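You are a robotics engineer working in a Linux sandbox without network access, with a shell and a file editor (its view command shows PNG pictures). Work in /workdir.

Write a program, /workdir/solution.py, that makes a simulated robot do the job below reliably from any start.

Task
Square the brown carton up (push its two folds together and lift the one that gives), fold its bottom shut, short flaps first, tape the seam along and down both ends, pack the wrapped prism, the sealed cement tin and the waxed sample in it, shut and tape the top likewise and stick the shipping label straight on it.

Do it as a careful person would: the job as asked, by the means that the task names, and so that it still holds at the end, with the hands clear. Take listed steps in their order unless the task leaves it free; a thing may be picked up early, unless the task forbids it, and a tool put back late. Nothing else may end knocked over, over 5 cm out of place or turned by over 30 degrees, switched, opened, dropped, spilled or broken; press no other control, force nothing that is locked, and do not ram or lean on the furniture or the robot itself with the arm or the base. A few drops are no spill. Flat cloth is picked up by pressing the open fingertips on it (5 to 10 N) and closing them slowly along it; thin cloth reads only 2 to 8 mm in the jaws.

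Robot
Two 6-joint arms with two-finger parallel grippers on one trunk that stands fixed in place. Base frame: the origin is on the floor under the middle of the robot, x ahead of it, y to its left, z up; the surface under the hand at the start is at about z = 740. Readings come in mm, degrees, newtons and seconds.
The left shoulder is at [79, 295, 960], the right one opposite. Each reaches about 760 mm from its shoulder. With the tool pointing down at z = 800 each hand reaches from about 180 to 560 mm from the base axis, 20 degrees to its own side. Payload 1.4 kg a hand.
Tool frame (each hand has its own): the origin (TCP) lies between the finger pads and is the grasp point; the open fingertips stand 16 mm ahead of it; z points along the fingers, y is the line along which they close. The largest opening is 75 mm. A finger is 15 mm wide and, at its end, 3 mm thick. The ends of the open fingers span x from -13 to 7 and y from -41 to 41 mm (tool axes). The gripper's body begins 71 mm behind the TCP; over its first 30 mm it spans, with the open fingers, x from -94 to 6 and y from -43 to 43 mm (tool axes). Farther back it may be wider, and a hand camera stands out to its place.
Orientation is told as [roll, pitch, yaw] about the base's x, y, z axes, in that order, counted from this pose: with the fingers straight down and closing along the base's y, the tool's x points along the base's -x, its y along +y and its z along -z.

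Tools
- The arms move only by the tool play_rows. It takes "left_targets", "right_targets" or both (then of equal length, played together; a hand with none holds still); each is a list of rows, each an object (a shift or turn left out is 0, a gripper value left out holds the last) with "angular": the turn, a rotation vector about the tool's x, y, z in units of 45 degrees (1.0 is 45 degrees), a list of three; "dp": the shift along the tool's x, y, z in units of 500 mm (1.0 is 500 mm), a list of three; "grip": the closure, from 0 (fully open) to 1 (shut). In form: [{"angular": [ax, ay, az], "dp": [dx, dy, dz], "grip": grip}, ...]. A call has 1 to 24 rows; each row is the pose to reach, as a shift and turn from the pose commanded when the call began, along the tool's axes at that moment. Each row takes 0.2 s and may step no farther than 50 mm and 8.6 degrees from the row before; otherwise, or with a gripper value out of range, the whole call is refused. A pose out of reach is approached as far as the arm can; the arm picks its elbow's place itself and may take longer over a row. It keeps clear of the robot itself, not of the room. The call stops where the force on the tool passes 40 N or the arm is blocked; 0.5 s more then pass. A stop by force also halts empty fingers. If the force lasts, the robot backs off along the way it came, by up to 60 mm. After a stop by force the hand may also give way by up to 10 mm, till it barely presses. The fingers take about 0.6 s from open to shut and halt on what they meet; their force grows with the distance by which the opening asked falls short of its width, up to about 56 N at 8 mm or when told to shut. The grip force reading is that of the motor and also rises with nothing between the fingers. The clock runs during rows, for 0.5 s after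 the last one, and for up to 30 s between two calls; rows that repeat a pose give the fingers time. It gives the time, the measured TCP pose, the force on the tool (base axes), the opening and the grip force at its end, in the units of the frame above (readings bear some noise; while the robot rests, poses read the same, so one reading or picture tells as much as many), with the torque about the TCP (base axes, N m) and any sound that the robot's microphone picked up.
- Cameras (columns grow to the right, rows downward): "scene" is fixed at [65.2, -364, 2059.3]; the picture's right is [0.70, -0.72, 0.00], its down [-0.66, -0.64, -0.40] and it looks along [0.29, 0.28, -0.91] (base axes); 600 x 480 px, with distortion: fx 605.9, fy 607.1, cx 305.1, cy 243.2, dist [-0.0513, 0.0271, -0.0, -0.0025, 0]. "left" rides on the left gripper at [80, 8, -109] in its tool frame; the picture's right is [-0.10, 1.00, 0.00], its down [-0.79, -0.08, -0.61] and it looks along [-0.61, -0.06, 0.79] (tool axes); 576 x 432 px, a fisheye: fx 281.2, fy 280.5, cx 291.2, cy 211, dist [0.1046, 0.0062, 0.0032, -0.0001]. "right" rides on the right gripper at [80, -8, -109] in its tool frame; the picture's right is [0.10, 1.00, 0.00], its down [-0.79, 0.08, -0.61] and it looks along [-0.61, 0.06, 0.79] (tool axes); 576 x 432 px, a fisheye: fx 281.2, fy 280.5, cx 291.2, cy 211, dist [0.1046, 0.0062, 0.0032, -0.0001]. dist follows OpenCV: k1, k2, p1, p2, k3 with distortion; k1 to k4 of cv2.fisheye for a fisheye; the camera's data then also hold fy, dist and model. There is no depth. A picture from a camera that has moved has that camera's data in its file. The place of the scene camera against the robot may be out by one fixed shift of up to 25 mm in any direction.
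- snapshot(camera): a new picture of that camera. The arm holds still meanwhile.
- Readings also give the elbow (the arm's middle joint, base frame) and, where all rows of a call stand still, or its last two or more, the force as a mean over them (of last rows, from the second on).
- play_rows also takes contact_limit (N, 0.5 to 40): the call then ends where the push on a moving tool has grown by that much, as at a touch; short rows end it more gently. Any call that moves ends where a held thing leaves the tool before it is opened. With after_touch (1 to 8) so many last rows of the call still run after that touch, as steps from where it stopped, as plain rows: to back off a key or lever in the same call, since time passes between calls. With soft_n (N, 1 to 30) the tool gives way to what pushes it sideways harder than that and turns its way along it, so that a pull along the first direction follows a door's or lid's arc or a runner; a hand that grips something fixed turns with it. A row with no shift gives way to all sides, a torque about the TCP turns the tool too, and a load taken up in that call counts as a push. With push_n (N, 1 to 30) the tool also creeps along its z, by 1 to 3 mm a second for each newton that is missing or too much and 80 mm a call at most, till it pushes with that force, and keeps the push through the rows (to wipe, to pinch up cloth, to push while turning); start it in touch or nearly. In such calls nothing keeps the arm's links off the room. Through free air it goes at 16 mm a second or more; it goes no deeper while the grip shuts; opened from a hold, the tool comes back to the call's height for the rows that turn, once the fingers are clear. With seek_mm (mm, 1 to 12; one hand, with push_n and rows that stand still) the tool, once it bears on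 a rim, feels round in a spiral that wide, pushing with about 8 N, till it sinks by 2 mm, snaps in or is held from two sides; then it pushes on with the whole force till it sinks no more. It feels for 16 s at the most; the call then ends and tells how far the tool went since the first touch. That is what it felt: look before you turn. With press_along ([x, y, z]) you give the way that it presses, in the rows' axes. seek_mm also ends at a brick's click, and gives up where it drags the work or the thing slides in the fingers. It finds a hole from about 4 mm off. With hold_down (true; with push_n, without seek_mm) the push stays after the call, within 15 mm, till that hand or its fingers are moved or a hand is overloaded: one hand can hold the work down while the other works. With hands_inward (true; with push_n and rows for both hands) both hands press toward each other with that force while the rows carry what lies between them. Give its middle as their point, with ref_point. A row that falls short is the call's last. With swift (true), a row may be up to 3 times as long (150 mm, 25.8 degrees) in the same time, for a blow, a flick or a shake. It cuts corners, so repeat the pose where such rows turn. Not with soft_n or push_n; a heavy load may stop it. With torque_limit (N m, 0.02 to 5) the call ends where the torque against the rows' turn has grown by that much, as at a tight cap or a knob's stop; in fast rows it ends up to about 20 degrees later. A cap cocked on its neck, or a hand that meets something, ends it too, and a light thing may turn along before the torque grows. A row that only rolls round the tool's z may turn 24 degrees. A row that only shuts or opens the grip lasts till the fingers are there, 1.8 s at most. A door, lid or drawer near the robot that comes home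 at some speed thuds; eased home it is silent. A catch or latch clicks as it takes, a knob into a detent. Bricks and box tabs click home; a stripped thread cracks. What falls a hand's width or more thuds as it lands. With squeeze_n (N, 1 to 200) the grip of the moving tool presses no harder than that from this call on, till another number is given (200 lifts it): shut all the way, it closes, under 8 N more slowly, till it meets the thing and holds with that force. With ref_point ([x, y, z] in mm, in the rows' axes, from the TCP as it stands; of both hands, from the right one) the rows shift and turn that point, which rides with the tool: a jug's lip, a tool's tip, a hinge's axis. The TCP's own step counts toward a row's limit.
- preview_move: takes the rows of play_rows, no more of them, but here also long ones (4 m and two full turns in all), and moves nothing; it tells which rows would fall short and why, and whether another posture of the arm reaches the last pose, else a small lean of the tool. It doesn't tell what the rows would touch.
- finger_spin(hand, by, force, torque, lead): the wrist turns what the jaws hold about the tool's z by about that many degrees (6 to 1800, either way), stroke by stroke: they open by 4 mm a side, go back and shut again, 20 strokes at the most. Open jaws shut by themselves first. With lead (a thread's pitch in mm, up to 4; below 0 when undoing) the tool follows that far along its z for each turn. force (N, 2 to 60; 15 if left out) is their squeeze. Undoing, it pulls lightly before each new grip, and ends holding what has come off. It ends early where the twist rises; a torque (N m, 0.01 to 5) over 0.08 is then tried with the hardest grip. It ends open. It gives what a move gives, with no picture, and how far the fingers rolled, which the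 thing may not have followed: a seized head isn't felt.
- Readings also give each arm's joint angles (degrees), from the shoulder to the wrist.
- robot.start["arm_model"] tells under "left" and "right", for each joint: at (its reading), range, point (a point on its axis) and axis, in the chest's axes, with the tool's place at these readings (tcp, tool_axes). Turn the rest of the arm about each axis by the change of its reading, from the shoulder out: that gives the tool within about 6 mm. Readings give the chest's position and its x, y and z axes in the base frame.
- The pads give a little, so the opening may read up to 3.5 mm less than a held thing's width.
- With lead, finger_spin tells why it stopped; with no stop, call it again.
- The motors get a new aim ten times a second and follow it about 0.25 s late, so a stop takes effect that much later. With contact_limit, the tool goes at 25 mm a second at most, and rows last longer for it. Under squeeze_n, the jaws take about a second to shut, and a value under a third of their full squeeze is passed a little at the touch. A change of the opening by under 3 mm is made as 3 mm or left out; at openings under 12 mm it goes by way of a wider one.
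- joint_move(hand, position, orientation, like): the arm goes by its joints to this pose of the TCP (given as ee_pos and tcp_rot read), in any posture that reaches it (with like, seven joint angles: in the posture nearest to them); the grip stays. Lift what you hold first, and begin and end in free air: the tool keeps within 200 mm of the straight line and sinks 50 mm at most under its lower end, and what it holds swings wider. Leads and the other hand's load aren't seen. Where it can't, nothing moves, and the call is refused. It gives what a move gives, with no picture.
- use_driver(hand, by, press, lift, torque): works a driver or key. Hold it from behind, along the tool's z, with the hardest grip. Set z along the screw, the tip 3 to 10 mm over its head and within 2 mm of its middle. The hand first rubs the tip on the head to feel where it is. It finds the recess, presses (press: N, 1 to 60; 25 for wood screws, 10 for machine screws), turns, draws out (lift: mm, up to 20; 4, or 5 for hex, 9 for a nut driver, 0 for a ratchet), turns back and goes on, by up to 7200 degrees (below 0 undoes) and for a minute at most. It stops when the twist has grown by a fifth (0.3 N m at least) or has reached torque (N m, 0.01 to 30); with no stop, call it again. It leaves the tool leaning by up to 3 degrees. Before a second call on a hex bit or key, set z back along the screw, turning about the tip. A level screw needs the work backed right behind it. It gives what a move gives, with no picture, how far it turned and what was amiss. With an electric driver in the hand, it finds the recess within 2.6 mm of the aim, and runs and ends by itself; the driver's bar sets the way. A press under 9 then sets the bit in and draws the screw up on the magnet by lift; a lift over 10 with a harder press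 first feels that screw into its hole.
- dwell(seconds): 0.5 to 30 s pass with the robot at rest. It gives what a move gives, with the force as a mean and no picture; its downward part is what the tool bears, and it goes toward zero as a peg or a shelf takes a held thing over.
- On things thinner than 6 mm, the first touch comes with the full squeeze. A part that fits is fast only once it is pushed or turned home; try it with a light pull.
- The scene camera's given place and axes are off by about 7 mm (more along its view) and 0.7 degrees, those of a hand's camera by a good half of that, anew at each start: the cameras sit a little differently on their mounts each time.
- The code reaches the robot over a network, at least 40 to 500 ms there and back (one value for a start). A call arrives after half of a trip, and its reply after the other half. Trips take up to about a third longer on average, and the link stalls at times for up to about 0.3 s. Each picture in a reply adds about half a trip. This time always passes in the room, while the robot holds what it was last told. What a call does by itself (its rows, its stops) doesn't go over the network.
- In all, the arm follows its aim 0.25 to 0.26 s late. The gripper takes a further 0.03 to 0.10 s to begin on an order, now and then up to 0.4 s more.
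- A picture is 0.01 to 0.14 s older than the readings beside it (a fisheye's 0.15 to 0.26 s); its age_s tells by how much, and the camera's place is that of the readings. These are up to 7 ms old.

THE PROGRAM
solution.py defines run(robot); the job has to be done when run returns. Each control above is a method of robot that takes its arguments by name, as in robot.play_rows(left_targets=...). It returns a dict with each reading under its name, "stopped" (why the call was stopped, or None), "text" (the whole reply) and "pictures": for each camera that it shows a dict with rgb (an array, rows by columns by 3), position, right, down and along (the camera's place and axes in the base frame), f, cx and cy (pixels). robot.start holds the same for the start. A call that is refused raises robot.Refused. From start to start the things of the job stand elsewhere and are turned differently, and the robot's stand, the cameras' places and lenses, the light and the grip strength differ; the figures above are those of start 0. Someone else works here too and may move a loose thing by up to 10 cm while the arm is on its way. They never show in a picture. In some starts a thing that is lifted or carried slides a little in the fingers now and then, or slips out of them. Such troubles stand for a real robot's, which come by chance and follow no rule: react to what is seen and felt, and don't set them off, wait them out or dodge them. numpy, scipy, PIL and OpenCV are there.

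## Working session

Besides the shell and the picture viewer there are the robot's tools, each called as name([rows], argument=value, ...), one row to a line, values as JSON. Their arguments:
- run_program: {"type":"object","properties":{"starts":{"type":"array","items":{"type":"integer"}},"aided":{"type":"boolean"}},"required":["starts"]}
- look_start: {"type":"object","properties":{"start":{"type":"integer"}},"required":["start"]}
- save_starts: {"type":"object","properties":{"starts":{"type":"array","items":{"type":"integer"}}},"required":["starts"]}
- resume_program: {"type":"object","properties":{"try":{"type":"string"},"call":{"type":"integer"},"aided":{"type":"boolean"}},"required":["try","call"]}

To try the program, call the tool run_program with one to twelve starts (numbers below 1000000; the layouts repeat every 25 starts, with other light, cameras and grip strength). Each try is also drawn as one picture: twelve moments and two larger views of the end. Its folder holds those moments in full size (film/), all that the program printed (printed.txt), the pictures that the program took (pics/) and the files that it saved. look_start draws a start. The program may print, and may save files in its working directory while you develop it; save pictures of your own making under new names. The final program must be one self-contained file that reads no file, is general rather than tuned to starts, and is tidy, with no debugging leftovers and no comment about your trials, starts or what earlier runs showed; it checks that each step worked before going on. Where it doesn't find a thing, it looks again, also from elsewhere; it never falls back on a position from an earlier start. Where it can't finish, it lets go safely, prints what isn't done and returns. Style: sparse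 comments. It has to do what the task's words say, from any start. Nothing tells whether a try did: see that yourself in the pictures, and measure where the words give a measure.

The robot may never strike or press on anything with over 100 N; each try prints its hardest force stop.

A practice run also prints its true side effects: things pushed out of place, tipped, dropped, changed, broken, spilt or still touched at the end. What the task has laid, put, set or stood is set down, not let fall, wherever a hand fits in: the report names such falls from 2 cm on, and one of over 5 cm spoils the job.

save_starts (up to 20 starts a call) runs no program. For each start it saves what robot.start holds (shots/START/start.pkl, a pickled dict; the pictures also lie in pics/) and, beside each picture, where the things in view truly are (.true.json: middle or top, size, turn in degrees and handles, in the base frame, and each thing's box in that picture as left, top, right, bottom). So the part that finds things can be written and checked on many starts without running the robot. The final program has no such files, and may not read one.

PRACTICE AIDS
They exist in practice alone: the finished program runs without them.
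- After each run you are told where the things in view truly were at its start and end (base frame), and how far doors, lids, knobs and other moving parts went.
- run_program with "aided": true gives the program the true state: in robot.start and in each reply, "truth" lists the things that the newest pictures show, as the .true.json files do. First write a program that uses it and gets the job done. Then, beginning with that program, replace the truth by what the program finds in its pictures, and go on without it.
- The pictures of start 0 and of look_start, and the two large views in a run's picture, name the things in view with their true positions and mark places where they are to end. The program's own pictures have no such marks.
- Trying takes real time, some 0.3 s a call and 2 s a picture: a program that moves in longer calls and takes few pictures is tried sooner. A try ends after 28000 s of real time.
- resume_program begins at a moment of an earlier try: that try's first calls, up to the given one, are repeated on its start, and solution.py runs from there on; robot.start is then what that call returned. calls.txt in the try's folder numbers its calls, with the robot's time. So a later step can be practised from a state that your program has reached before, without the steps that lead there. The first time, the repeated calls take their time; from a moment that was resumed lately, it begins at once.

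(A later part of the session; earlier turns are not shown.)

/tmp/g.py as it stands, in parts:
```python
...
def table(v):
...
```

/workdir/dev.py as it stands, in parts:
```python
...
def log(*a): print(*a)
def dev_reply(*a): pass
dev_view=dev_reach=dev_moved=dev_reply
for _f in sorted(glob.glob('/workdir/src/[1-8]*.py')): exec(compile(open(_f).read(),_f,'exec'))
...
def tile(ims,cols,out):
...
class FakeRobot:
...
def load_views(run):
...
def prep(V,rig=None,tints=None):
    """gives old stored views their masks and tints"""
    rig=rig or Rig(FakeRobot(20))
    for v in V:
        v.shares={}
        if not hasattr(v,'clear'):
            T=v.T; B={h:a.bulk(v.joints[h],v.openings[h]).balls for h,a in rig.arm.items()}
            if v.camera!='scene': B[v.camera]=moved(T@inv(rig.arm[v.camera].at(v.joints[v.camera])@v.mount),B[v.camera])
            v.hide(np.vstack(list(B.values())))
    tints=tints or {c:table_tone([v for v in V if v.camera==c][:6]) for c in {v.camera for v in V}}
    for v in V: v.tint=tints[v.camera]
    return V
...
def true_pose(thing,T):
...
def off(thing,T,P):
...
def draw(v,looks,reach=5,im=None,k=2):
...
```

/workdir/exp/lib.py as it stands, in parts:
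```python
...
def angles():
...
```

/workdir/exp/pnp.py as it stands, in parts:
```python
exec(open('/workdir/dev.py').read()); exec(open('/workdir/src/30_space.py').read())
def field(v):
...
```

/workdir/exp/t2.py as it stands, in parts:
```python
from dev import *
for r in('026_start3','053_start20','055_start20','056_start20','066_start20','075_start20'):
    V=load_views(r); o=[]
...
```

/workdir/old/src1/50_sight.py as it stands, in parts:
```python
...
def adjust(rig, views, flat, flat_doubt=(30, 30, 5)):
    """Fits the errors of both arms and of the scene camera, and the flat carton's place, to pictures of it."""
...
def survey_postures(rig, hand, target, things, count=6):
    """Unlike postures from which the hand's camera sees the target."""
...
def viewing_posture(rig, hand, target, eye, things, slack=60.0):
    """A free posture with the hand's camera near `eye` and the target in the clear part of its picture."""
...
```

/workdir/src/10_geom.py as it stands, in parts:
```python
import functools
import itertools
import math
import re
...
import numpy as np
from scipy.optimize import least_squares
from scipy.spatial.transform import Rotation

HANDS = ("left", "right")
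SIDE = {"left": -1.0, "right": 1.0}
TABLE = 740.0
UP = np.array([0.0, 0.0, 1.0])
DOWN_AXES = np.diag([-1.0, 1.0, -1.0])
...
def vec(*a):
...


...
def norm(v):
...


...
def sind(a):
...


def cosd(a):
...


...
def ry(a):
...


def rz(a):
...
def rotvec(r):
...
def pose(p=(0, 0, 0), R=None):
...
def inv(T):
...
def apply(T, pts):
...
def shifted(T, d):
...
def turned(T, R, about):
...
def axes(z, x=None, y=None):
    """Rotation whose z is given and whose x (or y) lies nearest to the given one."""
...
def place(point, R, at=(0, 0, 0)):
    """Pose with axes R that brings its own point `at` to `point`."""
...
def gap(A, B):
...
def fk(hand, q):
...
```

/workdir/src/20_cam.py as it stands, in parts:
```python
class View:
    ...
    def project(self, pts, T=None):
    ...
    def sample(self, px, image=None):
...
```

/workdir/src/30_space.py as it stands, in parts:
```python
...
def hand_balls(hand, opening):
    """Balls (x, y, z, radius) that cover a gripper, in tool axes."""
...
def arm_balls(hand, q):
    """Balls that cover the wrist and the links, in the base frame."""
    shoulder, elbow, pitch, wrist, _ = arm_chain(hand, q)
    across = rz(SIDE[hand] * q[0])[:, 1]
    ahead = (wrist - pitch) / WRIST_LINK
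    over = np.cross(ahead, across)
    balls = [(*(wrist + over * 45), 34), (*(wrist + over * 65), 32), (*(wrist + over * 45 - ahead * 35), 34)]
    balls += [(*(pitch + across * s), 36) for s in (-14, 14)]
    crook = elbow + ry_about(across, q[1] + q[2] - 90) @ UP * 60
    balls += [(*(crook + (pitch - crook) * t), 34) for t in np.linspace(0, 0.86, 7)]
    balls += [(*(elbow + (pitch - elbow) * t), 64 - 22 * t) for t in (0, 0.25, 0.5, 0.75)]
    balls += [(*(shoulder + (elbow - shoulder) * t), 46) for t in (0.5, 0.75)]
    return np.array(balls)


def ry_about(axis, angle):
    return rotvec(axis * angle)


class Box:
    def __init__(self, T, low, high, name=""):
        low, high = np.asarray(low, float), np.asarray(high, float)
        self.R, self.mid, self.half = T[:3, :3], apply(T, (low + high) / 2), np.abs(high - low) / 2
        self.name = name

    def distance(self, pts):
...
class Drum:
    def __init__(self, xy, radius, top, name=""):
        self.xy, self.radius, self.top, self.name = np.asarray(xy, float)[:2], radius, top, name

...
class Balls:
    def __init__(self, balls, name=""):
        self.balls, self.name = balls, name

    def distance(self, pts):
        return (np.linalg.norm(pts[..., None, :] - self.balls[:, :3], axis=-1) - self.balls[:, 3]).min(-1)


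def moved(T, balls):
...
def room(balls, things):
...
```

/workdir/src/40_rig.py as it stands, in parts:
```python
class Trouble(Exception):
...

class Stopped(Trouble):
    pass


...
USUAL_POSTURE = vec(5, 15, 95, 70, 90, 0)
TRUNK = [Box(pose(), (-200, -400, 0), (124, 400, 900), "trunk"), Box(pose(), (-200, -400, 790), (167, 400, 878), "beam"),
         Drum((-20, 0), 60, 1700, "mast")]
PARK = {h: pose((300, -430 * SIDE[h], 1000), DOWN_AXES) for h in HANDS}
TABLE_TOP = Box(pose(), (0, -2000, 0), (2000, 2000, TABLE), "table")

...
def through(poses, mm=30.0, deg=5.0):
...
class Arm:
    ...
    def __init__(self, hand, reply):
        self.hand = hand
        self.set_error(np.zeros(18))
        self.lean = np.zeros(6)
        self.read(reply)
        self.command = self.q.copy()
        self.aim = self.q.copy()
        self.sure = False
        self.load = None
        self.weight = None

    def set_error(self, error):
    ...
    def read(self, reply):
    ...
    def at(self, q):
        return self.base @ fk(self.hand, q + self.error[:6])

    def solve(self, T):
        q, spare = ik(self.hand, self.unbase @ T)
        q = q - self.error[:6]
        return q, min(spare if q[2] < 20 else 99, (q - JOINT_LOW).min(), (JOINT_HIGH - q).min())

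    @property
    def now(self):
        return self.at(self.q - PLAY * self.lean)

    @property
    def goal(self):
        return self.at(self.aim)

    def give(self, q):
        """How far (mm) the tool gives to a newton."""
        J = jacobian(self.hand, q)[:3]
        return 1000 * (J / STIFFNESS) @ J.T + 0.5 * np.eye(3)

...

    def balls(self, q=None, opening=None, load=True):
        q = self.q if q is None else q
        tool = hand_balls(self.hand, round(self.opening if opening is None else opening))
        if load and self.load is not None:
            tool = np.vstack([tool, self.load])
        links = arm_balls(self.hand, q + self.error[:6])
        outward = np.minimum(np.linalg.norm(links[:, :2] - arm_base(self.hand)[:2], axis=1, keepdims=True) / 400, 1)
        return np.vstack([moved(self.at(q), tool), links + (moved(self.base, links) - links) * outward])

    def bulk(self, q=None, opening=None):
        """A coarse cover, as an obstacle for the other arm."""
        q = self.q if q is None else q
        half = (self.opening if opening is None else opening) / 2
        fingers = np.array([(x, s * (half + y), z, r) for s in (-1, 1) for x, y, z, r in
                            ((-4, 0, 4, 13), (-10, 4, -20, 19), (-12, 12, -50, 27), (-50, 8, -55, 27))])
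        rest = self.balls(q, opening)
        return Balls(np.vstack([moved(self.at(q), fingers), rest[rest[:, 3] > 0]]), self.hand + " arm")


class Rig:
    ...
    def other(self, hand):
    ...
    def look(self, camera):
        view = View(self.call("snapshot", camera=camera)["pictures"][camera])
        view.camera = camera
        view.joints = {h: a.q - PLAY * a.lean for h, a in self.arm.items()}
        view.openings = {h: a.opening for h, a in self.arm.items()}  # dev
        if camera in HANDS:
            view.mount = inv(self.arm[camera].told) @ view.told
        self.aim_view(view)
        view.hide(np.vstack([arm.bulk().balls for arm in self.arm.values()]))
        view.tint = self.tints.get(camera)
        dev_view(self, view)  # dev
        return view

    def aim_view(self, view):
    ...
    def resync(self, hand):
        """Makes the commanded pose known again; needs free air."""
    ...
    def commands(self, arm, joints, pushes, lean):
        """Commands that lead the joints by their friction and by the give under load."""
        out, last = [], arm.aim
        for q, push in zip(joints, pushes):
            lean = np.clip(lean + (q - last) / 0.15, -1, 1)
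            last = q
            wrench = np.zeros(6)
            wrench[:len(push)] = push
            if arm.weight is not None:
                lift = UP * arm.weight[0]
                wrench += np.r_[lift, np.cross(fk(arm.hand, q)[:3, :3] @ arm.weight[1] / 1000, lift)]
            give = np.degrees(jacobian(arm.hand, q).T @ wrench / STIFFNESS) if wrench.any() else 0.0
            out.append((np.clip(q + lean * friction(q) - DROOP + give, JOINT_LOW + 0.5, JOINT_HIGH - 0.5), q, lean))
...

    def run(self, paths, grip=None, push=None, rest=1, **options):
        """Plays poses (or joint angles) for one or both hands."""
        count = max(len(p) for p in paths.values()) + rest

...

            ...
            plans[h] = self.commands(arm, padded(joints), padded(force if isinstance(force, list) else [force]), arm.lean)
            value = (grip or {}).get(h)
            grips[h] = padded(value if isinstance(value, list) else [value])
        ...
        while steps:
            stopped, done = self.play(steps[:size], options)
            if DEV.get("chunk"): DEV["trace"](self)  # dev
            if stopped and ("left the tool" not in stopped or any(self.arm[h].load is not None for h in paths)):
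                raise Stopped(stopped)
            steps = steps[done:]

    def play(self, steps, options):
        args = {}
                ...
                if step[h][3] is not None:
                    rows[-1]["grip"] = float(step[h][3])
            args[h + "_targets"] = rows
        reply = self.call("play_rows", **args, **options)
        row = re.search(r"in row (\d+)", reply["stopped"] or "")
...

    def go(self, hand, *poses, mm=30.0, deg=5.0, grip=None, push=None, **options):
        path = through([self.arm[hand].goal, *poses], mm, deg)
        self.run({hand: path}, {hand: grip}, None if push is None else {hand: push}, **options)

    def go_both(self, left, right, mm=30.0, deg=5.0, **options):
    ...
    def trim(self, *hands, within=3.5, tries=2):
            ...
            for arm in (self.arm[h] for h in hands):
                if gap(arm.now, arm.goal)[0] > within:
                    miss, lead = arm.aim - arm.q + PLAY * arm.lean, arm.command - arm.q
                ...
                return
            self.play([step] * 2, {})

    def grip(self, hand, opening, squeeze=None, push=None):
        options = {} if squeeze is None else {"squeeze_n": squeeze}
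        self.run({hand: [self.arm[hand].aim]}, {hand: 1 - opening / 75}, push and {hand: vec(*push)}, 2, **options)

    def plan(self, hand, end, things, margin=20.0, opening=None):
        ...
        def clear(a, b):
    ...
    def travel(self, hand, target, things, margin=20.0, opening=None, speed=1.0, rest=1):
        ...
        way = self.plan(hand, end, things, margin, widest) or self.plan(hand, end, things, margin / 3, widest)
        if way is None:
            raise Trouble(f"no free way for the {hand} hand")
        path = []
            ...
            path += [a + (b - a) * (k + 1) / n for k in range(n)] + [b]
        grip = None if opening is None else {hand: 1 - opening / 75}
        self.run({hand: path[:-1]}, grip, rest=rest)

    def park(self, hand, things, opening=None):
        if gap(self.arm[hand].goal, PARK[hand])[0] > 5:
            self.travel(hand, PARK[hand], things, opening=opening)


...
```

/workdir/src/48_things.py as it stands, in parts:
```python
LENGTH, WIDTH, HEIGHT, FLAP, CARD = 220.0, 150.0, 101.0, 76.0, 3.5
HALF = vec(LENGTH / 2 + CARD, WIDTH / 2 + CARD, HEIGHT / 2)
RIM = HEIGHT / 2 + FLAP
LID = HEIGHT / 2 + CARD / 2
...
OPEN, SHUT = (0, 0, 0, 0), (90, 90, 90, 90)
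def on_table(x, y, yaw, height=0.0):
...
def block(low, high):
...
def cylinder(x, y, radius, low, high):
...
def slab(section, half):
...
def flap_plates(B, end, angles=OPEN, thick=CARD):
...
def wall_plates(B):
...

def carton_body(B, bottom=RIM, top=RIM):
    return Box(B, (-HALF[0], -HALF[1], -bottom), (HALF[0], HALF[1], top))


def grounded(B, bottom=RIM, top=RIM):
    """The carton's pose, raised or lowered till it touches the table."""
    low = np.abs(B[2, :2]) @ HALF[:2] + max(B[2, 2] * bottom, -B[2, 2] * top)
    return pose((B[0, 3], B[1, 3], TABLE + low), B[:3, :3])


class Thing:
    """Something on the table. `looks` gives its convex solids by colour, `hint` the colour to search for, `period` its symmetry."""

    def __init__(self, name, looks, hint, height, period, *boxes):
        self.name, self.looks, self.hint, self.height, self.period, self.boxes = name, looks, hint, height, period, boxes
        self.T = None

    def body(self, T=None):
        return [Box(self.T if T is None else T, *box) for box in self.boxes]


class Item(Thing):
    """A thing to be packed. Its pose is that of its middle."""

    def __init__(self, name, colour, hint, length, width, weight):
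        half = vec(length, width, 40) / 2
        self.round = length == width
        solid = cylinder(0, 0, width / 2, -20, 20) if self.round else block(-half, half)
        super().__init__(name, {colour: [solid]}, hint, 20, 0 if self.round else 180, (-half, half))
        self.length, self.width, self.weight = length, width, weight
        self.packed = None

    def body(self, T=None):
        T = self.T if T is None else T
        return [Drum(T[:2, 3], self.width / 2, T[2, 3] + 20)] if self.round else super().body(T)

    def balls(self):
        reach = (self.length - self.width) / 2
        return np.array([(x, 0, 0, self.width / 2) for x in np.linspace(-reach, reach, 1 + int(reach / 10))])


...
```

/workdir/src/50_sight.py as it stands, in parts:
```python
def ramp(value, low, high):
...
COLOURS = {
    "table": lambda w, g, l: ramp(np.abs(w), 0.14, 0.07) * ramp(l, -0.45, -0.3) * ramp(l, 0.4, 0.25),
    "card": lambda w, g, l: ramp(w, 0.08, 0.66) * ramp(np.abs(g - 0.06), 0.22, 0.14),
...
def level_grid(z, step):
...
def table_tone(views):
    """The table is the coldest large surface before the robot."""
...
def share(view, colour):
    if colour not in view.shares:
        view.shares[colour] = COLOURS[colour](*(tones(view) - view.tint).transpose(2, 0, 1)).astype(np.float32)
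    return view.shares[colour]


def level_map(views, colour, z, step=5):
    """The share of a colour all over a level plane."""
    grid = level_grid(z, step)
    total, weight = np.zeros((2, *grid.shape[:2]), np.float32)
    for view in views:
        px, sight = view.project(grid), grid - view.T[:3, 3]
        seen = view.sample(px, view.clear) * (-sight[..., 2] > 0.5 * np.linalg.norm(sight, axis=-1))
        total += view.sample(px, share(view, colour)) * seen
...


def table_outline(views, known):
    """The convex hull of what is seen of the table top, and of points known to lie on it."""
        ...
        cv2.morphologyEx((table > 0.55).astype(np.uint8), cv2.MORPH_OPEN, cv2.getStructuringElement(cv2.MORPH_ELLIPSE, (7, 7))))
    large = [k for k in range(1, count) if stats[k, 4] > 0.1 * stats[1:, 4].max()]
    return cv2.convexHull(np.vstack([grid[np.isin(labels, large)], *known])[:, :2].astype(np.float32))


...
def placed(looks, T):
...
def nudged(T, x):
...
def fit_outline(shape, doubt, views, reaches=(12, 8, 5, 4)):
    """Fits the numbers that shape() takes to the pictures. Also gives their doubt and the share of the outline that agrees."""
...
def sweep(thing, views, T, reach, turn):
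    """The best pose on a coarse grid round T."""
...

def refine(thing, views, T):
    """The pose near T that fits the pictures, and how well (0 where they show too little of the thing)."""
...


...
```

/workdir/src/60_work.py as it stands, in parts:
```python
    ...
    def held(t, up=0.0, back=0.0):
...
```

```bash
cd /workdir
python3 - <<'E'
import re
def sub(f,a,b,n=1):
    s=open(f).read(); assert a in s,(f,a); open(f,'w').write(s.replace(a,b) if n==0 else s.replace(a,b,n))
sub('src/10_geom.py','import functools\n','import functools\nimport heapq\n')
f='src/30_space.py'
sub(f,'def __init__(self, T, low, high, name=""):','def __init__(self, T, low, high):')
sub(f,'        self.name = name\n','')
sub(f,'''def __init__(self, xy, radius, top, name=""):
        self.xy, self.radius, self.top, self.name = np.asarray(xy, float)[:2], radius, top, name''','''def __init__(self, xy, radius, top):
        self.xy, self.radius, self.top = np.asarray(xy, float), radius, top''')
sub(f,'''def __init__(self, balls, name=""):
        self.balls, self.name = balls, name''','''def __init__(self, balls):
        self.balls = balls''')
sub(f,'return (np.linalg.norm(pts[..., None, :] - self.balls[:, :3], axis=-1) - self.balls[:, 3]).min(-1)','return (cdist(pts, self.balls[:, :3]) - self.balls[:, 3]).min(-1)')
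sub(f,'ry_about(across, q[1] + q[2] - 90)','rotvec(across * (q[1] + q[2] - 90))')
sub(f,'''def ry_about(axis, angle):
    return rotvec(axis * angle)


''','')
sub('src/10_geom.py','from scipy.optimize import least_squares\n','from scipy.spatial.distance import cdist\n')
f='src/40_rig.py'
sub(f,'''TRUNK = [Box(pose(), (-200, -400, 0), (124, 400, 900), "trunk"), Box(pose(), (-200, -400, 790), (167, 400, 878), "beam"),
         Drum((-20, 0), 60, 1700, "mast")]
PARK = {h: pose((300, -430 * SIDE[h], 1000), DOWN_AXES) for h in HANDS}
TABLE_TOP = Box(pose(), (0, -2000, 0), (2000, 2000, TABLE), "table")''','''TRUNK = [Box(pose(), (-200, -400, 0), (124, 400, 900)), Box(pose(), (-200, -400, 790), (167, 400, 878)), Drum((-20, 0), 60, 1700)]
PARK = {"left": pose((300, 400, 1000), rz(-40) @ DOWN_AXES), "right": pose((290, -430, 1000), rz(20) @ DOWN_AXES)}
TABLE_TOP = Box(pose(), (0, -2000, 0), (2000, 2000, TABLE))
NOTHING = np.zeros((0, 4))''')
sub(f,'''class Stopped(Trouble):
    pass
''','''def require(condition, complaint):
    if not condition:
        raise Trouble(complaint)
''')
sub(f,', self.hand + " arm")',')')
sub(f,'''        self.load = None
        self.weight = None
''','''        self.hold(None)

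    def hold(self, thing, grasp=None):
        """Notes what is in the jaws and, if the hand bears it, the hand's pose in that thing's frame."""
        self.held, self.grasp = thing, grasp
        self.load = NOTHING if grasp is None else moved(inv(grasp), thing.balls)
''')
sub(f,'''    def balls(self, q=None, opening=None, load=True):
        q = self.q if q is None else q
        tool = hand_balls(self.hand, round(self.opening if opening is None else opening))
        if load and self.load is not None:
            tool = np.vstack([tool, self.load])
''','''    def balls(self, q=None, opening=None):
        q = self.q if q is None else q
        tool = np.vstack([hand_balls(self.hand, round(self.opening if opening is None else opening)), self.load])
''')
sub(f,'''    def give(self, q):''','''    @property
    def miss(self):
        return gap(self.now, self.goal)[0]

    def give(self, q):''')
sub(f,'''            if arm.weight is not None:
                lift = UP * arm.weight[0]
                wrench += np.r_[lift, np.cross(fk(arm.hand, q)[:3, :3] @ arm.weight[1] / 1000, lift)]
''','''            if arm.grasp is not None:
                lever = fk(arm.hand, q)[:3, :3] @ apply(inv(arm.grasp), arm.held.middle) / 1000
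                wrench += arm.held.weight * np.r_[UP, np.cross(lever, UP)]
''')
sub(f,'''any(self.arm[h].load is not None for h in paths)):
                raise Stopped(stopped)''','''any(self.arm[h].held for h in paths)):
                raise Trouble(stopped)''')
sub(f,'view.tint = self.tints.get(camera)','view.tints = self.tints')
sub(f,'if gap(arm.now, arm.goal)[0] > within:','if arm.miss > within:')
sub(f,'''    def grip(self, hand, opening, squeeze=None, push=None):
        options = {} if squeeze is None else {"squeeze_n": squeeze}
        self.run({hand: [self.arm[hand].aim]}, {hand: 1 - opening / 75}, push and {hand: vec(*push)}, 2, **options)
''','''    def grip(self, hand, opening):
        self.run({hand: [self.arm[hand].aim]}, {hand: opening}, rest=2)
''')
sub(f,'rows[-1]["grip"] = float(step[h][3])','rows[-1]["grip"] = float(np.clip(1 - step[h][3] / 75, 0, 1))')
sub(f,'''    def run(self, paths, grip=None, push=None, rest=1, **options):
        """Plays poses (or joint angles) for one or both hands."""''','''    def run(self, paths, opening=None, push=None, rest=1):
        """Plays poses (or joint angles) for one or both hands, leading them so that they push with the given wrenches."""''')
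sub(f,'value = (grip or {}).get(h)','value = (opening or {}).get(h)')
sub(f,'self.play(steps[:size], options)','self.play(steps[:size])')
sub(f,'def play(self, steps, options):','def play(self, steps):')
sub(f,'**args, **options)','**args)')
sub(f,'self.play([step] * 2, {})','self.play([step] * 2)')
sub(f,'''mm=30.0, deg=5.0, grip=None, push=None, **options):
        path = through([self.arm[hand].goal, *poses], mm, deg)
        self.run({hand: path}, {hand: grip}, None if push is None else {hand: push}, **options)''','''mm=30.0, deg=5.0, opening=None, push=np.zeros(3), rest=1):
        self.run({hand: through([self.arm[hand].goal, *poses], mm, deg)}, {hand: opening}, {hand: push}, rest)''')
sub(f,'''        if way is None:
            raise Trouble(f"no free way for the {hand} hand")''','''        require(way, f"no free way for the {hand} hand")''')
sub(f,'''        grip = None if opening is None else {hand: 1 - opening / 75}
        self.run({hand: path[:-1]}, grip, rest=rest)

    def park(self, hand, things, opening=None):
        if gap(self.arm[hand].goal, PARK[hand])[0] > 5:
            self.travel(hand, PARK[hand], things, opening=opening)
''','''        self.run({hand: path[:-1]}, {hand: opening}, rest=rest)
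''')
f='src/48_things.py'
s=open(f).read(); s=s[:s.index('def carton_body')]+'''def carton_body(B, bottom=RIM, top=RIM):
    return Box(B, (-HALF[0], -HALF[1], -bottom), (HALF[0], HALF[1], top))


def grounded(B, bottom=RIM, top=RIM):
    """The carton's pose, raised or lowered till it touches the table."""
    low = np.abs(B[2, :2]) @ HALF[:2] + max(B[2, 2] * bottom, -B[2, 2] * top)
    return pose((B[0, 3], B[1, 3], TABLE + low), B[:3, :3])


@functools.lru_cache(maxsize=None)
def wire(boxes):
    """Points along the edges of boxes, as balls."""
    ends = [(a, b) for box in boxes for a, b in itertools.combinations(block(*box), 2) if np.count_nonzero(a - b) == 1]
    return np.pad(np.vstack([np.linspace(a, b, 2 + int(norm(a - b) / 25)) for a, b in ends]), ((0, 0), (0, 1)))


class Thing:
    """Something on the table. `looks` gives its convex solids by colour, `hint` the colour to search for, `period` its symmetry."""

    T, loose, height, period, middle = None, True, 0, 360, vec(0, 0, 0)

    def at(self, x, y, yaw):
        return on_table(x, y, yaw, self.height)

    def body(self, T=None):
        return [Box(self.T if T is None else T, *box) for box in self.boxes]

    def distance(self, T, other):
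        """How far from another thing it would be at the pose T."""
        return min(room(moved(T, wire(self.boxes)), other.body()), room(moved(other.T, wire(other.boxes)), self.body(T)))


class Blank(Thing):
    """The carton till it is square. Its origin lies under the middle of its lowest wall; the top flaps point along +y."""

    name, hint, middle = "carton", "card", vec(75, 0, 0)

    def __init__(self):
        self.open_to(0)

    @staticmethod
    def solids(corner):
        if corner < 6:
            walls = [(-110, 0), (110, 0), (260, 5), (260, 13), (40, 13), (-110, 7)]
            short = [(-107, 0), (110, 0), (257, 6), (257, 13), (40, 12), (-107, 6)]
            return {"card": [slab(walls, HEIGHT / 2), slab(short, RIM - 4),
                             block((-107, -RIM, 0), (107, RIM, CARD)), block((43, -RIM, 9), (257, RIM, 13))]}
        x, rise = LENGTH / 2 + CARD * sind(corner), vec(WIDTH * cosd(corner), WIDTH * sind(corner) + 2 * CARD)
        folds = np.array([(-x, 0), (x, 0), (x, 0) + rise, (-x, 0) + rise])
        inner = folds + (rise / 2 - folds) * 0.04
        return {"card": [slab([folds[k - 1], folds[k], inner[k], inner[k - 1]], RIM - 4 * (1 - k % 2)) for k in range(4)]}

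    def open_to(self, corner):
        self.corner, self.looks = corner, self.solids(corner)
        corners = np.vstack(self.looks["card"])
        self.boxes = ((tuple(corners.min(0)), tuple(corners.max(0))),)


class Carton(Thing):
    """The squared carton: x along it, z out of the end that is being worked on. `upper` holds that end's flap angles."""

    name, hint, period = "carton", "card", 180

    def __init__(self, T, lower):
        self.T, self.lower, self.weight = T, lower, 1.5
        self.height = self.bottom = RIM if lower == OPEN else LID
        self.fold(OPEN)

    def solids(self, upper):
        plates = wall_plates(pose()) + flap_plates(pose(), 1, upper) + flap_plates(pose(), -1, self.lower)
        return {"card": [block(-p.half, p.half) @ p.R.T + p.mid for p in plates]}

    def fold(self, upper):
        self.upper, self.looks, self.top = upper, self.solids(upper), LID + (RIM - LID) * cosd(min(upper))
        self.boxes = (((-HALF[0], -HALF[1], -self.bottom), (HALF[0], HALF[1], self.top)),)


class Item(Thing):
    """A thing to be packed. Its pose is that of its middle."""

    height = 20

    def __init__(self, name, colour, hint, length, width, weight):
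        self.name, self.hint, self.width, self.weight = name, hint, width, weight
        self.period, reach = 180 * (length > width), (length - width) / 2
        self.boxes = (((-length / 2, -width / 2, -20), (length / 2, width / 2, 20)),)
        self.looks = {colour: [block(*self.boxes[0]) if self.period else cylinder(0, 0, width / 2, -20, 20)]}
        self.balls = np.array([(x, 0, 0, width / 2) for x in np.linspace(-reach, reach, 1 + int(reach / 10))])
        self.packed = None

    def body(self, T=None):
        T = self.T if T is None else T
        return super().body(T) if self.period else [Drum(T[:2, 3], self.width / 2, T[2, 3] + 20)]

    @staticmethod
    def grasp(tilt, turn=0.0):
        return place((0, 0, 11), rz(turn) @ ry(-tilt) @ axes(-UP, x=(1, 0, 0)), (-3, 0, 5))

    def grasps(self, tilts=(0, 20, 35)):
        return [(abs(tilt) / 10, self.grasp(tilt, turn)) for tilt in tilts for turn in range(0, 360, self.period or 20)]


class Gun(Thing):
    """The tape gun. Its origin is in the handle, x points toward the roller, z up as it lies."""

    name, hint, height, width, weight, middle = "tape gun", "red", 29, 22, 4.2, vec(115, 15, 0)
    looks = {"red": [block((-59, -11, -16), (72, 11, 16)), cylinder(128, 26, 38, 24, 25)]}
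    boxes = (((-60, -12, -29), (75, 12, 17)), ((72, -30, -29), (184, 82, 29)), ((180, -48, -29), (248, 10, 29)))
    balls = np.array([(x, 0, 0, 19) for x in (-50, -20, 10, 40, 65)]
                     + [(128 + 30 * cosd(t), 26 + 30 * sind(t), 0, 33) for t in range(0, 360, 45)]
                     + [(x, y, z, 15) for x, y in ((236, -35), (215, -20), (190, -15)) for z in (-15, 15)], float)
    home = None

    @staticmethod
    def grasp(tilt):
        """The hold for taping, with the camera over the roll."""
        return pose((55, 0, -8), ry(-tilt) @ axes(-UP, x=(1, 0, 0)))

    @staticmethod
    def grasps():
        return [(tilt / 8, pose((18 - tilt / 2, 0, -4), ry(-tilt) @ axes(-UP, x=(-1, 0, 0)))) for tilt in (0, 15, 30, 40)]


class Feeder(Thing):
    """Its origin is the middle of the label, whose free end points along -y."""

    name, hint, height = "label feeder", "white", 75
    looks = {"white": [block((-38, -57, -0.2), (38, 57, 0))], "dark": [block((-60, -25, -75), (60, 85, -1))]}
    boxes = (((-60, -33, -75), (60, 85, 0)), ((-38, -57, -2), (38, -30, 1)))


class Label(Thing):
    """The label once it is off the feeder. In the hand, its origin is the held end and it hangs along +y."""

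    name, hint, period, width, weight = "label", "paper", 180, 0.4, 0.0
    looks = {"paper": [block((-57, -38, -0.2), (57, 38, 0))]}
    balls = np.array([(0, 30, -5, 45), (0, 75, -35, 55)], float)


class Leaflet(Thing):
    name, hint = "leaflet", "white"
    looks = {"white": [np.array([(x, y, z) for x in (-210, 210) for y, z in ((-96, 2), (-94, 0), (37, 265), (39, 263))], float)]}
    boxes = (((-210, -97, 0), (210, 97, 90)), ((-210, -52, 0), (210, 97, 180)), ((-210, -7, 0), (210, 97, 265)))
'''
open(f,'w').write(s)
f='src/50_sight.py'
sub(f,'view.tint)','view.tints[view.camera])')
s=open(f).read(); s=s[:s.index('def refine')]+'''def shows(thing, views, T, colour=None):
    """The largest share of a thing's middle part that one of the views shows, in this colour if one is given."""
    corners = next(iter(thing.looks.values()))[0]
    points = apply(T, np.vstack([corners.mean(0) + (corners - corners.mean(0)) * k for k in (0.15, 0.35, 0.55, 0.75)]))
    return max(v.sample(v.project(points), v.clear * (share(v, colour) if colour else 1)).mean() for v in views)


def refine(thing, views, T, rise=0.01):
    """How well the pictures fit the thing near T (0 where they show too little of it), and its pose."""
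    def moved_by(x):
        return shifted(nudged(T, x), UP * x[3])

    x, doubt, agreed = fit_outline(lambda x: placed(thing.looks, moved_by(x)), vec(12, 12, 6 if thing.period else 0.01, rise), views)
    return agreed * (doubt[:2].max() < 4 + rise and shows(thing, views, moved_by(x), thing.hint) > 0.1), moved_by(x)


def track(thing, views, T):
    """Like refine, for a thing that may have been shifted."""
    near = refine(thing, views, T)
    if near[0] > 0.66:
        return near
    far = refine(thing, views, sweep(thing, views, T, 130, 45)[1])
    return far if far[0] > near[0] + 0.05 else near


def likeliest(found):
    return max([(0.0, None), *found], key=lambda f: f[0])


def discover(thing, views, table, others):
    """Like refine, for a thing that may lie anywhere on the table."""
    corners = np.vstack(next(iter(thing.looks.values())))
    size, middle = np.ptp(corners, axis=0), (corners.min(0) + corners.max(0)) / 2
    grid, hint = level_map(views, thing.hint, TABLE + thing.height + middle[2], others)
    on_top = cv2.fillConvexPoly(np.zeros(hint.shape, np.uint8), ((table[:, 0] - grid[0, 0, :2]) / 5)[:, ::-1].astype(np.int32), 1)
    hint, found = cv2.GaussianBlur(hint * on_top, (0, 0), size[:2].min() / 15), []
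    for _ in range(5):
        seed = grid[np.unravel_index(hint.argmax(), hint.shape)]
        if hint.max() > 0.04:
            best = sorted(views, key=lambda v: -shows(thing, [v], place(seed, rz(-90), middle)) - 0.2 * (not v.fisheye))
            found.append(sweep(thing, best[:2], place(seed, rz(-90), middle), 20 + size.max() / 4, thing.period / 2))
        hint *= np.linalg.norm(grid - seed, axis=-1) > 30 + size.max() / 3
    return likeliest(refine(thing, views, T) for _, T in sorted(found, key=lambda f: -f[0])[:3])
'''
open(f,'w').write(s)
sub(f,'''def level_map(views, colour, z, step=5):
    """The share of a colour all over a level plane."""
    grid = level_grid(z, step)''','''def level_map(views, colour, z, others=()):
    """The share of a colour all over a level plane, leaving out the other things."""
    grid = level_grid(z, 5)''')
sub(f,'''        px, sight = view.project(grid), grid - view.T[:3, 3]
        seen = view.sample(px, view.clear) *''','''        px, sight, clear = view.project(grid), grid - view.T[:3, 3], view.clear.copy()
        for solid in (apply(thing.T, solid) for thing in others for solid in sum(thing.looks.values(), [])):
            if apply(inv(view.T), solid)[:, 2].min() > 0:
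                cv2.fillConvexPoly(clear, cv2.convexHull(view.project(solid).astype(np.int32)), 0)
        seen = view.sample(px, clear) *''')
sub(f,'ramp(l, -0.45, -0.3) * ramp(l, 0.4, 0.25)','ramp(l, -0.6, -0.45) * ramp(l, 0.4, 0.25)')
sub(f,'''    large = [k for k in range(1, count) if stats[k, 4] > 0.1 * stats[1:, 4].max()]
''','''    large = [k for k in range(1, count) if stats[k, 4] > 0.04 * stats[1:, 4].max()]
''')
f='dev.py'
sub(f,'for v in V: v.tint=tints[v.camera]','for v in V: v.tints=tints')
E
mkdir -p old/src2 && mv src/60_work.py src/70_tape.py src/72_pack.py old/src2/
cat > src/55_cell.py <<'E'


class Cell(Rig):
    """The robot, and what it knows of the things before it."""

    def __init__(self, robot):
        super().__init__(robot)
        self.carton, self.leaflet, self.gun, self.feeder, self.label = Blank(), Leaflet(), Gun(), Feeder(), Label()
        self.items = [Item("wrapped prism", "blue", "blue", 160, 40, 4.5), Item("sealed cement tin", "warm", "yellow", 54, 54, 1.4),
                      Item("waxed sample", "red", "red", 50, 50, 1.4)]
        self.table = None
        self.setbacks = 0

    def dice(self):
        """Random numbers that repeat, so that a plan found once is found again, until something goes wrong."""
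        return np.random.default_rng(self.setbacks)

    def loose(self, *but):
        return [t for t in (self.carton, self.leaflet, self.gun, self.feeder, *self.items) if t.loose and t.T is not None and t not in but]

    def things(self, *but):
        return [body for thing in self.loose(*but) for body in thing.body()]

    def inland(self, point):
        """How far a point lies inside the table's edge."""
        return cv2.pointPolygonTest(self.table, (float(point[0]), float(point[1])), True)

    def park(self, *hands):
        away = [h for h in hands or HANDS if max(gap(self.arm[h].goal, PARK[h])) > 5]
        for h in sorted(away, key=lambda h: -self.arm[h].goal[2, 3]):
            self.travel(h, PARK[h], self.things(), opening=None if self.arm[h].held else 75)

    def overview(self):
        self.park()
        return [self.look(camera) for camera in ("scene", *HANDS)]

    def outlooks(self, views):
        """These views, then more and more from other places."""
        yield views
        for hand, x, y in (("left", 480, 150), ("right", 480, -500), ("right", 520, -200), ("left", 620, -50), ("left", 550, 350)):
            self.park(self.other(hand).hand)
            q = viewing_posture(self, hand, (x, y, TABLE), vec(x - 150, y, TABLE + 380), self.things() + [LOW_THINGS])
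            if q is not None:
                self.travel(hand, q, self.things() + [LOW_THINGS], rest=2)
                views = [self.look("scene"), self.look(hand)]
                yield views
                yield views[1:]

    def find(self, thing, views, *guesses):
        """Looks for a thing where it may be, then all over the table, then from elsewhere."""
        for views in self.outlooks(views):
            score, T = likeliest(track(thing, views, T) for T in (*guesses, thing.T) if T is not None)
            if score < 0.5:
                score, T = likeliest([(score, T), discover(thing, views, self.table, self.loose(thing))])
            dev_found(self, thing, score, T)  # dev
            if score > 0.42:
                thing.T = T
                return
        raise Trouble(f"the {thing.name} is not to be found")

    def follow_things(self, views, *but):
        """Takes note of the things that have been moved, and names them."""
        names = []
        for thing in self.loose(*but):
            if shows(thing, views, thing.T) > 0.35:
                score, T = track(thing, views, thing.T)
                if score > 0.55 and not close(thing, T, 12, 6):
                    dev_found(self, thing, score, T, "MOVED")  # dev
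                    thing.T = T
                    names.append(thing.name)
        return names

    def review(self, *guesses):
        """Parks the hands and looks at everything again."""
        views = self.overview()
        self.follow_things(views, self.carton)
        self.find(self.carton, views, *guesses)
        return views

    def watch(self, *hands):
        """Before a hand closes in: makes sure that nothing has been moved while it was on its way."""
        names = self.follow_things([self.look(camera) for camera in ("scene", *hands)])
        require(not names, "found elsewhere than expected: " + ", ".join(names))

    def sight(self, hand, thing):
        """A thing's pose as the hand's own camera sees it, which leaves out the error of that arm."""
        views = [self.look("scene"), self.look(hand)]
        names = self.follow_things(views[:1])
        score, T = track(thing, views[1:], thing.T)
        dev_found(self, thing, score, T, "own")  # dev
        if score < 0.45:
            score, T = refine(thing, views, thing.T)
        require(not names and score > 0.35 and close(thing, T, 28, 12), f"the {(names + [thing.name])[0]} is not where it was")
        return T

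    def calibrate(self):
        """Learns the errors of the arms and cameras from pictures of the flat carton."""
        for h in HANDS:
            self.resync(h)
        self.go_both(PARK["left"], PARK["right"], mm=40, opening=dict.fromkeys(HANDS, 75))
        views = self.overview()
        self.tints.update({view.camera: table_tone([view]) for view in views})
        self.table = table_outline(views[:1], [])
        for thing in (self.carton, self.leaflet):
            self.find(thing, views[:1])
        self.face_carton()
        things, before = self.things() + [LOW_THINGS], self.carton.T
        for h in HANDS:
            for q in survey_postures(self, h, apply(before, self.carton.middle), things):
                self.travel(h, q, things, rest=2)
                views.append(self.look(h))
            self.travel(h, PARK[h], things)
        self.find(self.carton, [self.look("scene")])
        require(close(self.carton, before, 4, 2), "the carton has been moved")
        self.tints.update({h: table_tone([view for view in views if view.camera == h]) for h in HANDS})
        misfit = adjust(self, views, self.carton)
        log("misfit", round(misfit, 2))  # dev
        require(misfit < 1.5, "the pictures of the carton do not agree")
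        self.table = table_outline(views, [apply(self.carton.T, [(x, 0, 0) for x in (-100, 250)])])

    def face_carton(self):
        """The flat carton's outline is the same from both sides; its bottom flaps face the robot."""
        if self.carton.T[0, 1] < 0:
            self.carton.T = turned(self.carton.T, rz(180), apply(self.carton.T, self.carton.middle))

    def survey(self):
        views = self.overview()
        for thing in (self.carton, self.leaflet, self.gun, self.feeder, *self.items[::-1]):
            self.find(thing, views)
        self.gun.home = self.gun.T


LOW_THINGS = Box(pose(), (0, -900, 0), (900, 900, TABLE + 60))


def close(thing, T, mm, degrees):
    shift, turn = gap(thing.T, T)
    return shift < mm and (turn < degrees or not thing.period)
E
cat > exp/v1.py <<'E'
from dev import *
ims=[]
for r in('036_start28','036_start53','037_start19','053_start20'):
    rig=Cell(FakeRobot(20)); V=load_views(r)[:13]; T={}
    for u in V: T.update(u.truth); rig.aim_view(u)
    V=prep(V); rig.table=table_outline(V[:1],[]); rig.outlooks=lambda v:[v]; im=None
    for th in(rig.carton,rig.leaflet): rig.find(th,V[:1])
    rig.face_carton(); t=time.time(); o=f"{r}: {off(rig.carton,rig.carton.T,true_pose(rig.carton,T))} mis {adjust(rig,V,rig.carton):.2f} {time.time()-t:.0f}s "
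    rig.table=table_outline(V,[])
    for th in [rig.carton,rig.leaflet,rig.gun,rig.feeder]+rig.items[::-1]:
        W=[V[0],V[6],V[12]]; s,P=discover(th,W,rig.table,rig.loose(th)) if th.T is None else track(th,W,th.T)
        if P is None: o+=th.name+' none | '; continue
        th.T=P; im=draw(V[0],placed(th.looks,P),im=im)
        o+=f"{th.name[-6:]} {s:.2f} {off(th,P,true_pose(th,T))} | "
    print(o); cv2.polylines(im,[(2*V[0].project(np.c_[rig.table[:,0],np.full(len(rig.table),740)])).astype(np.int32)],True,(255,255,0)); ims.append(cv2.resize(im,None,fx=.5,fy=.5,interpolation=cv2.INTER_AREA))
tile(ims,2,'v/a.png')
E
sed -i 's/^dev_view=dev_reach=dev_moved=dev_reply/dev_view=dev_reach=dev_moved=dev_found=trace=dev_reply/' dev.py; ./py.sh exp/v1.py
```

```text
036_start28: 3.0,-6.4,-0.2 mis 0.32 1s carton 0.98 3.2,-0.5,-0.4 | eaflet 0.95 4.6,-1.7,-1.0 | pe gun 0.86 -4.7,0.3,1.1 | feeder 0.64 4.0,0.6,-1.5 | sample 0.88 -2.5,-1.2 | nt tin 0.89 -2.5,2.9 |  prism 0.89 -1.5,-1.5,-0.3 | 
036_start53: 2.8,-3.9,-0.1 mis 0.33 1s carton 0.99 2.5,-0.6,-0.2 | eaflet 0.79 ? | pe gun 0.86 -3.3,-4.1,1.5 | feeder 0.69 2.3,-0.3,-0.3 | sample 0.71 4.5,-3.8 | nt tin 0.90 -2.0,1.9 |  prism 0.80 1.2,-1.0,-0.5 | 
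037_start19: -0.3,8.8,0.2 mis 0.27 1s carton 0.98 0.6,1.5,-0.1 | eaflet 0.77 0.4,1.5,-0.3 | pe gun 0.94 0.3,-0.9,0.6 | feeder 0.69 2.3,-0.1,-0.8 | sample 0.85 -0.9,0.3 | nt tin 0.94 -1.5,0.9 |  prism 0.76 2.4,-0.6,0.0 | 
053_start20: -17.6,13.9,-0.7 mis 0.37 1s carton 0.98 0.9,0.6,0.0 | eaflet 0.66 0.7,0.1,-0.3 | pe gun 0.92 0.9,-1.0,-0.9 | feeder 0.69 2.9,0.3,-0.1 | sample 0.58 -1.9,1.3 | nt tin 0.78 1.1,3.2 |  prism 0.84 0.5,2.3,-0.6 | 
```

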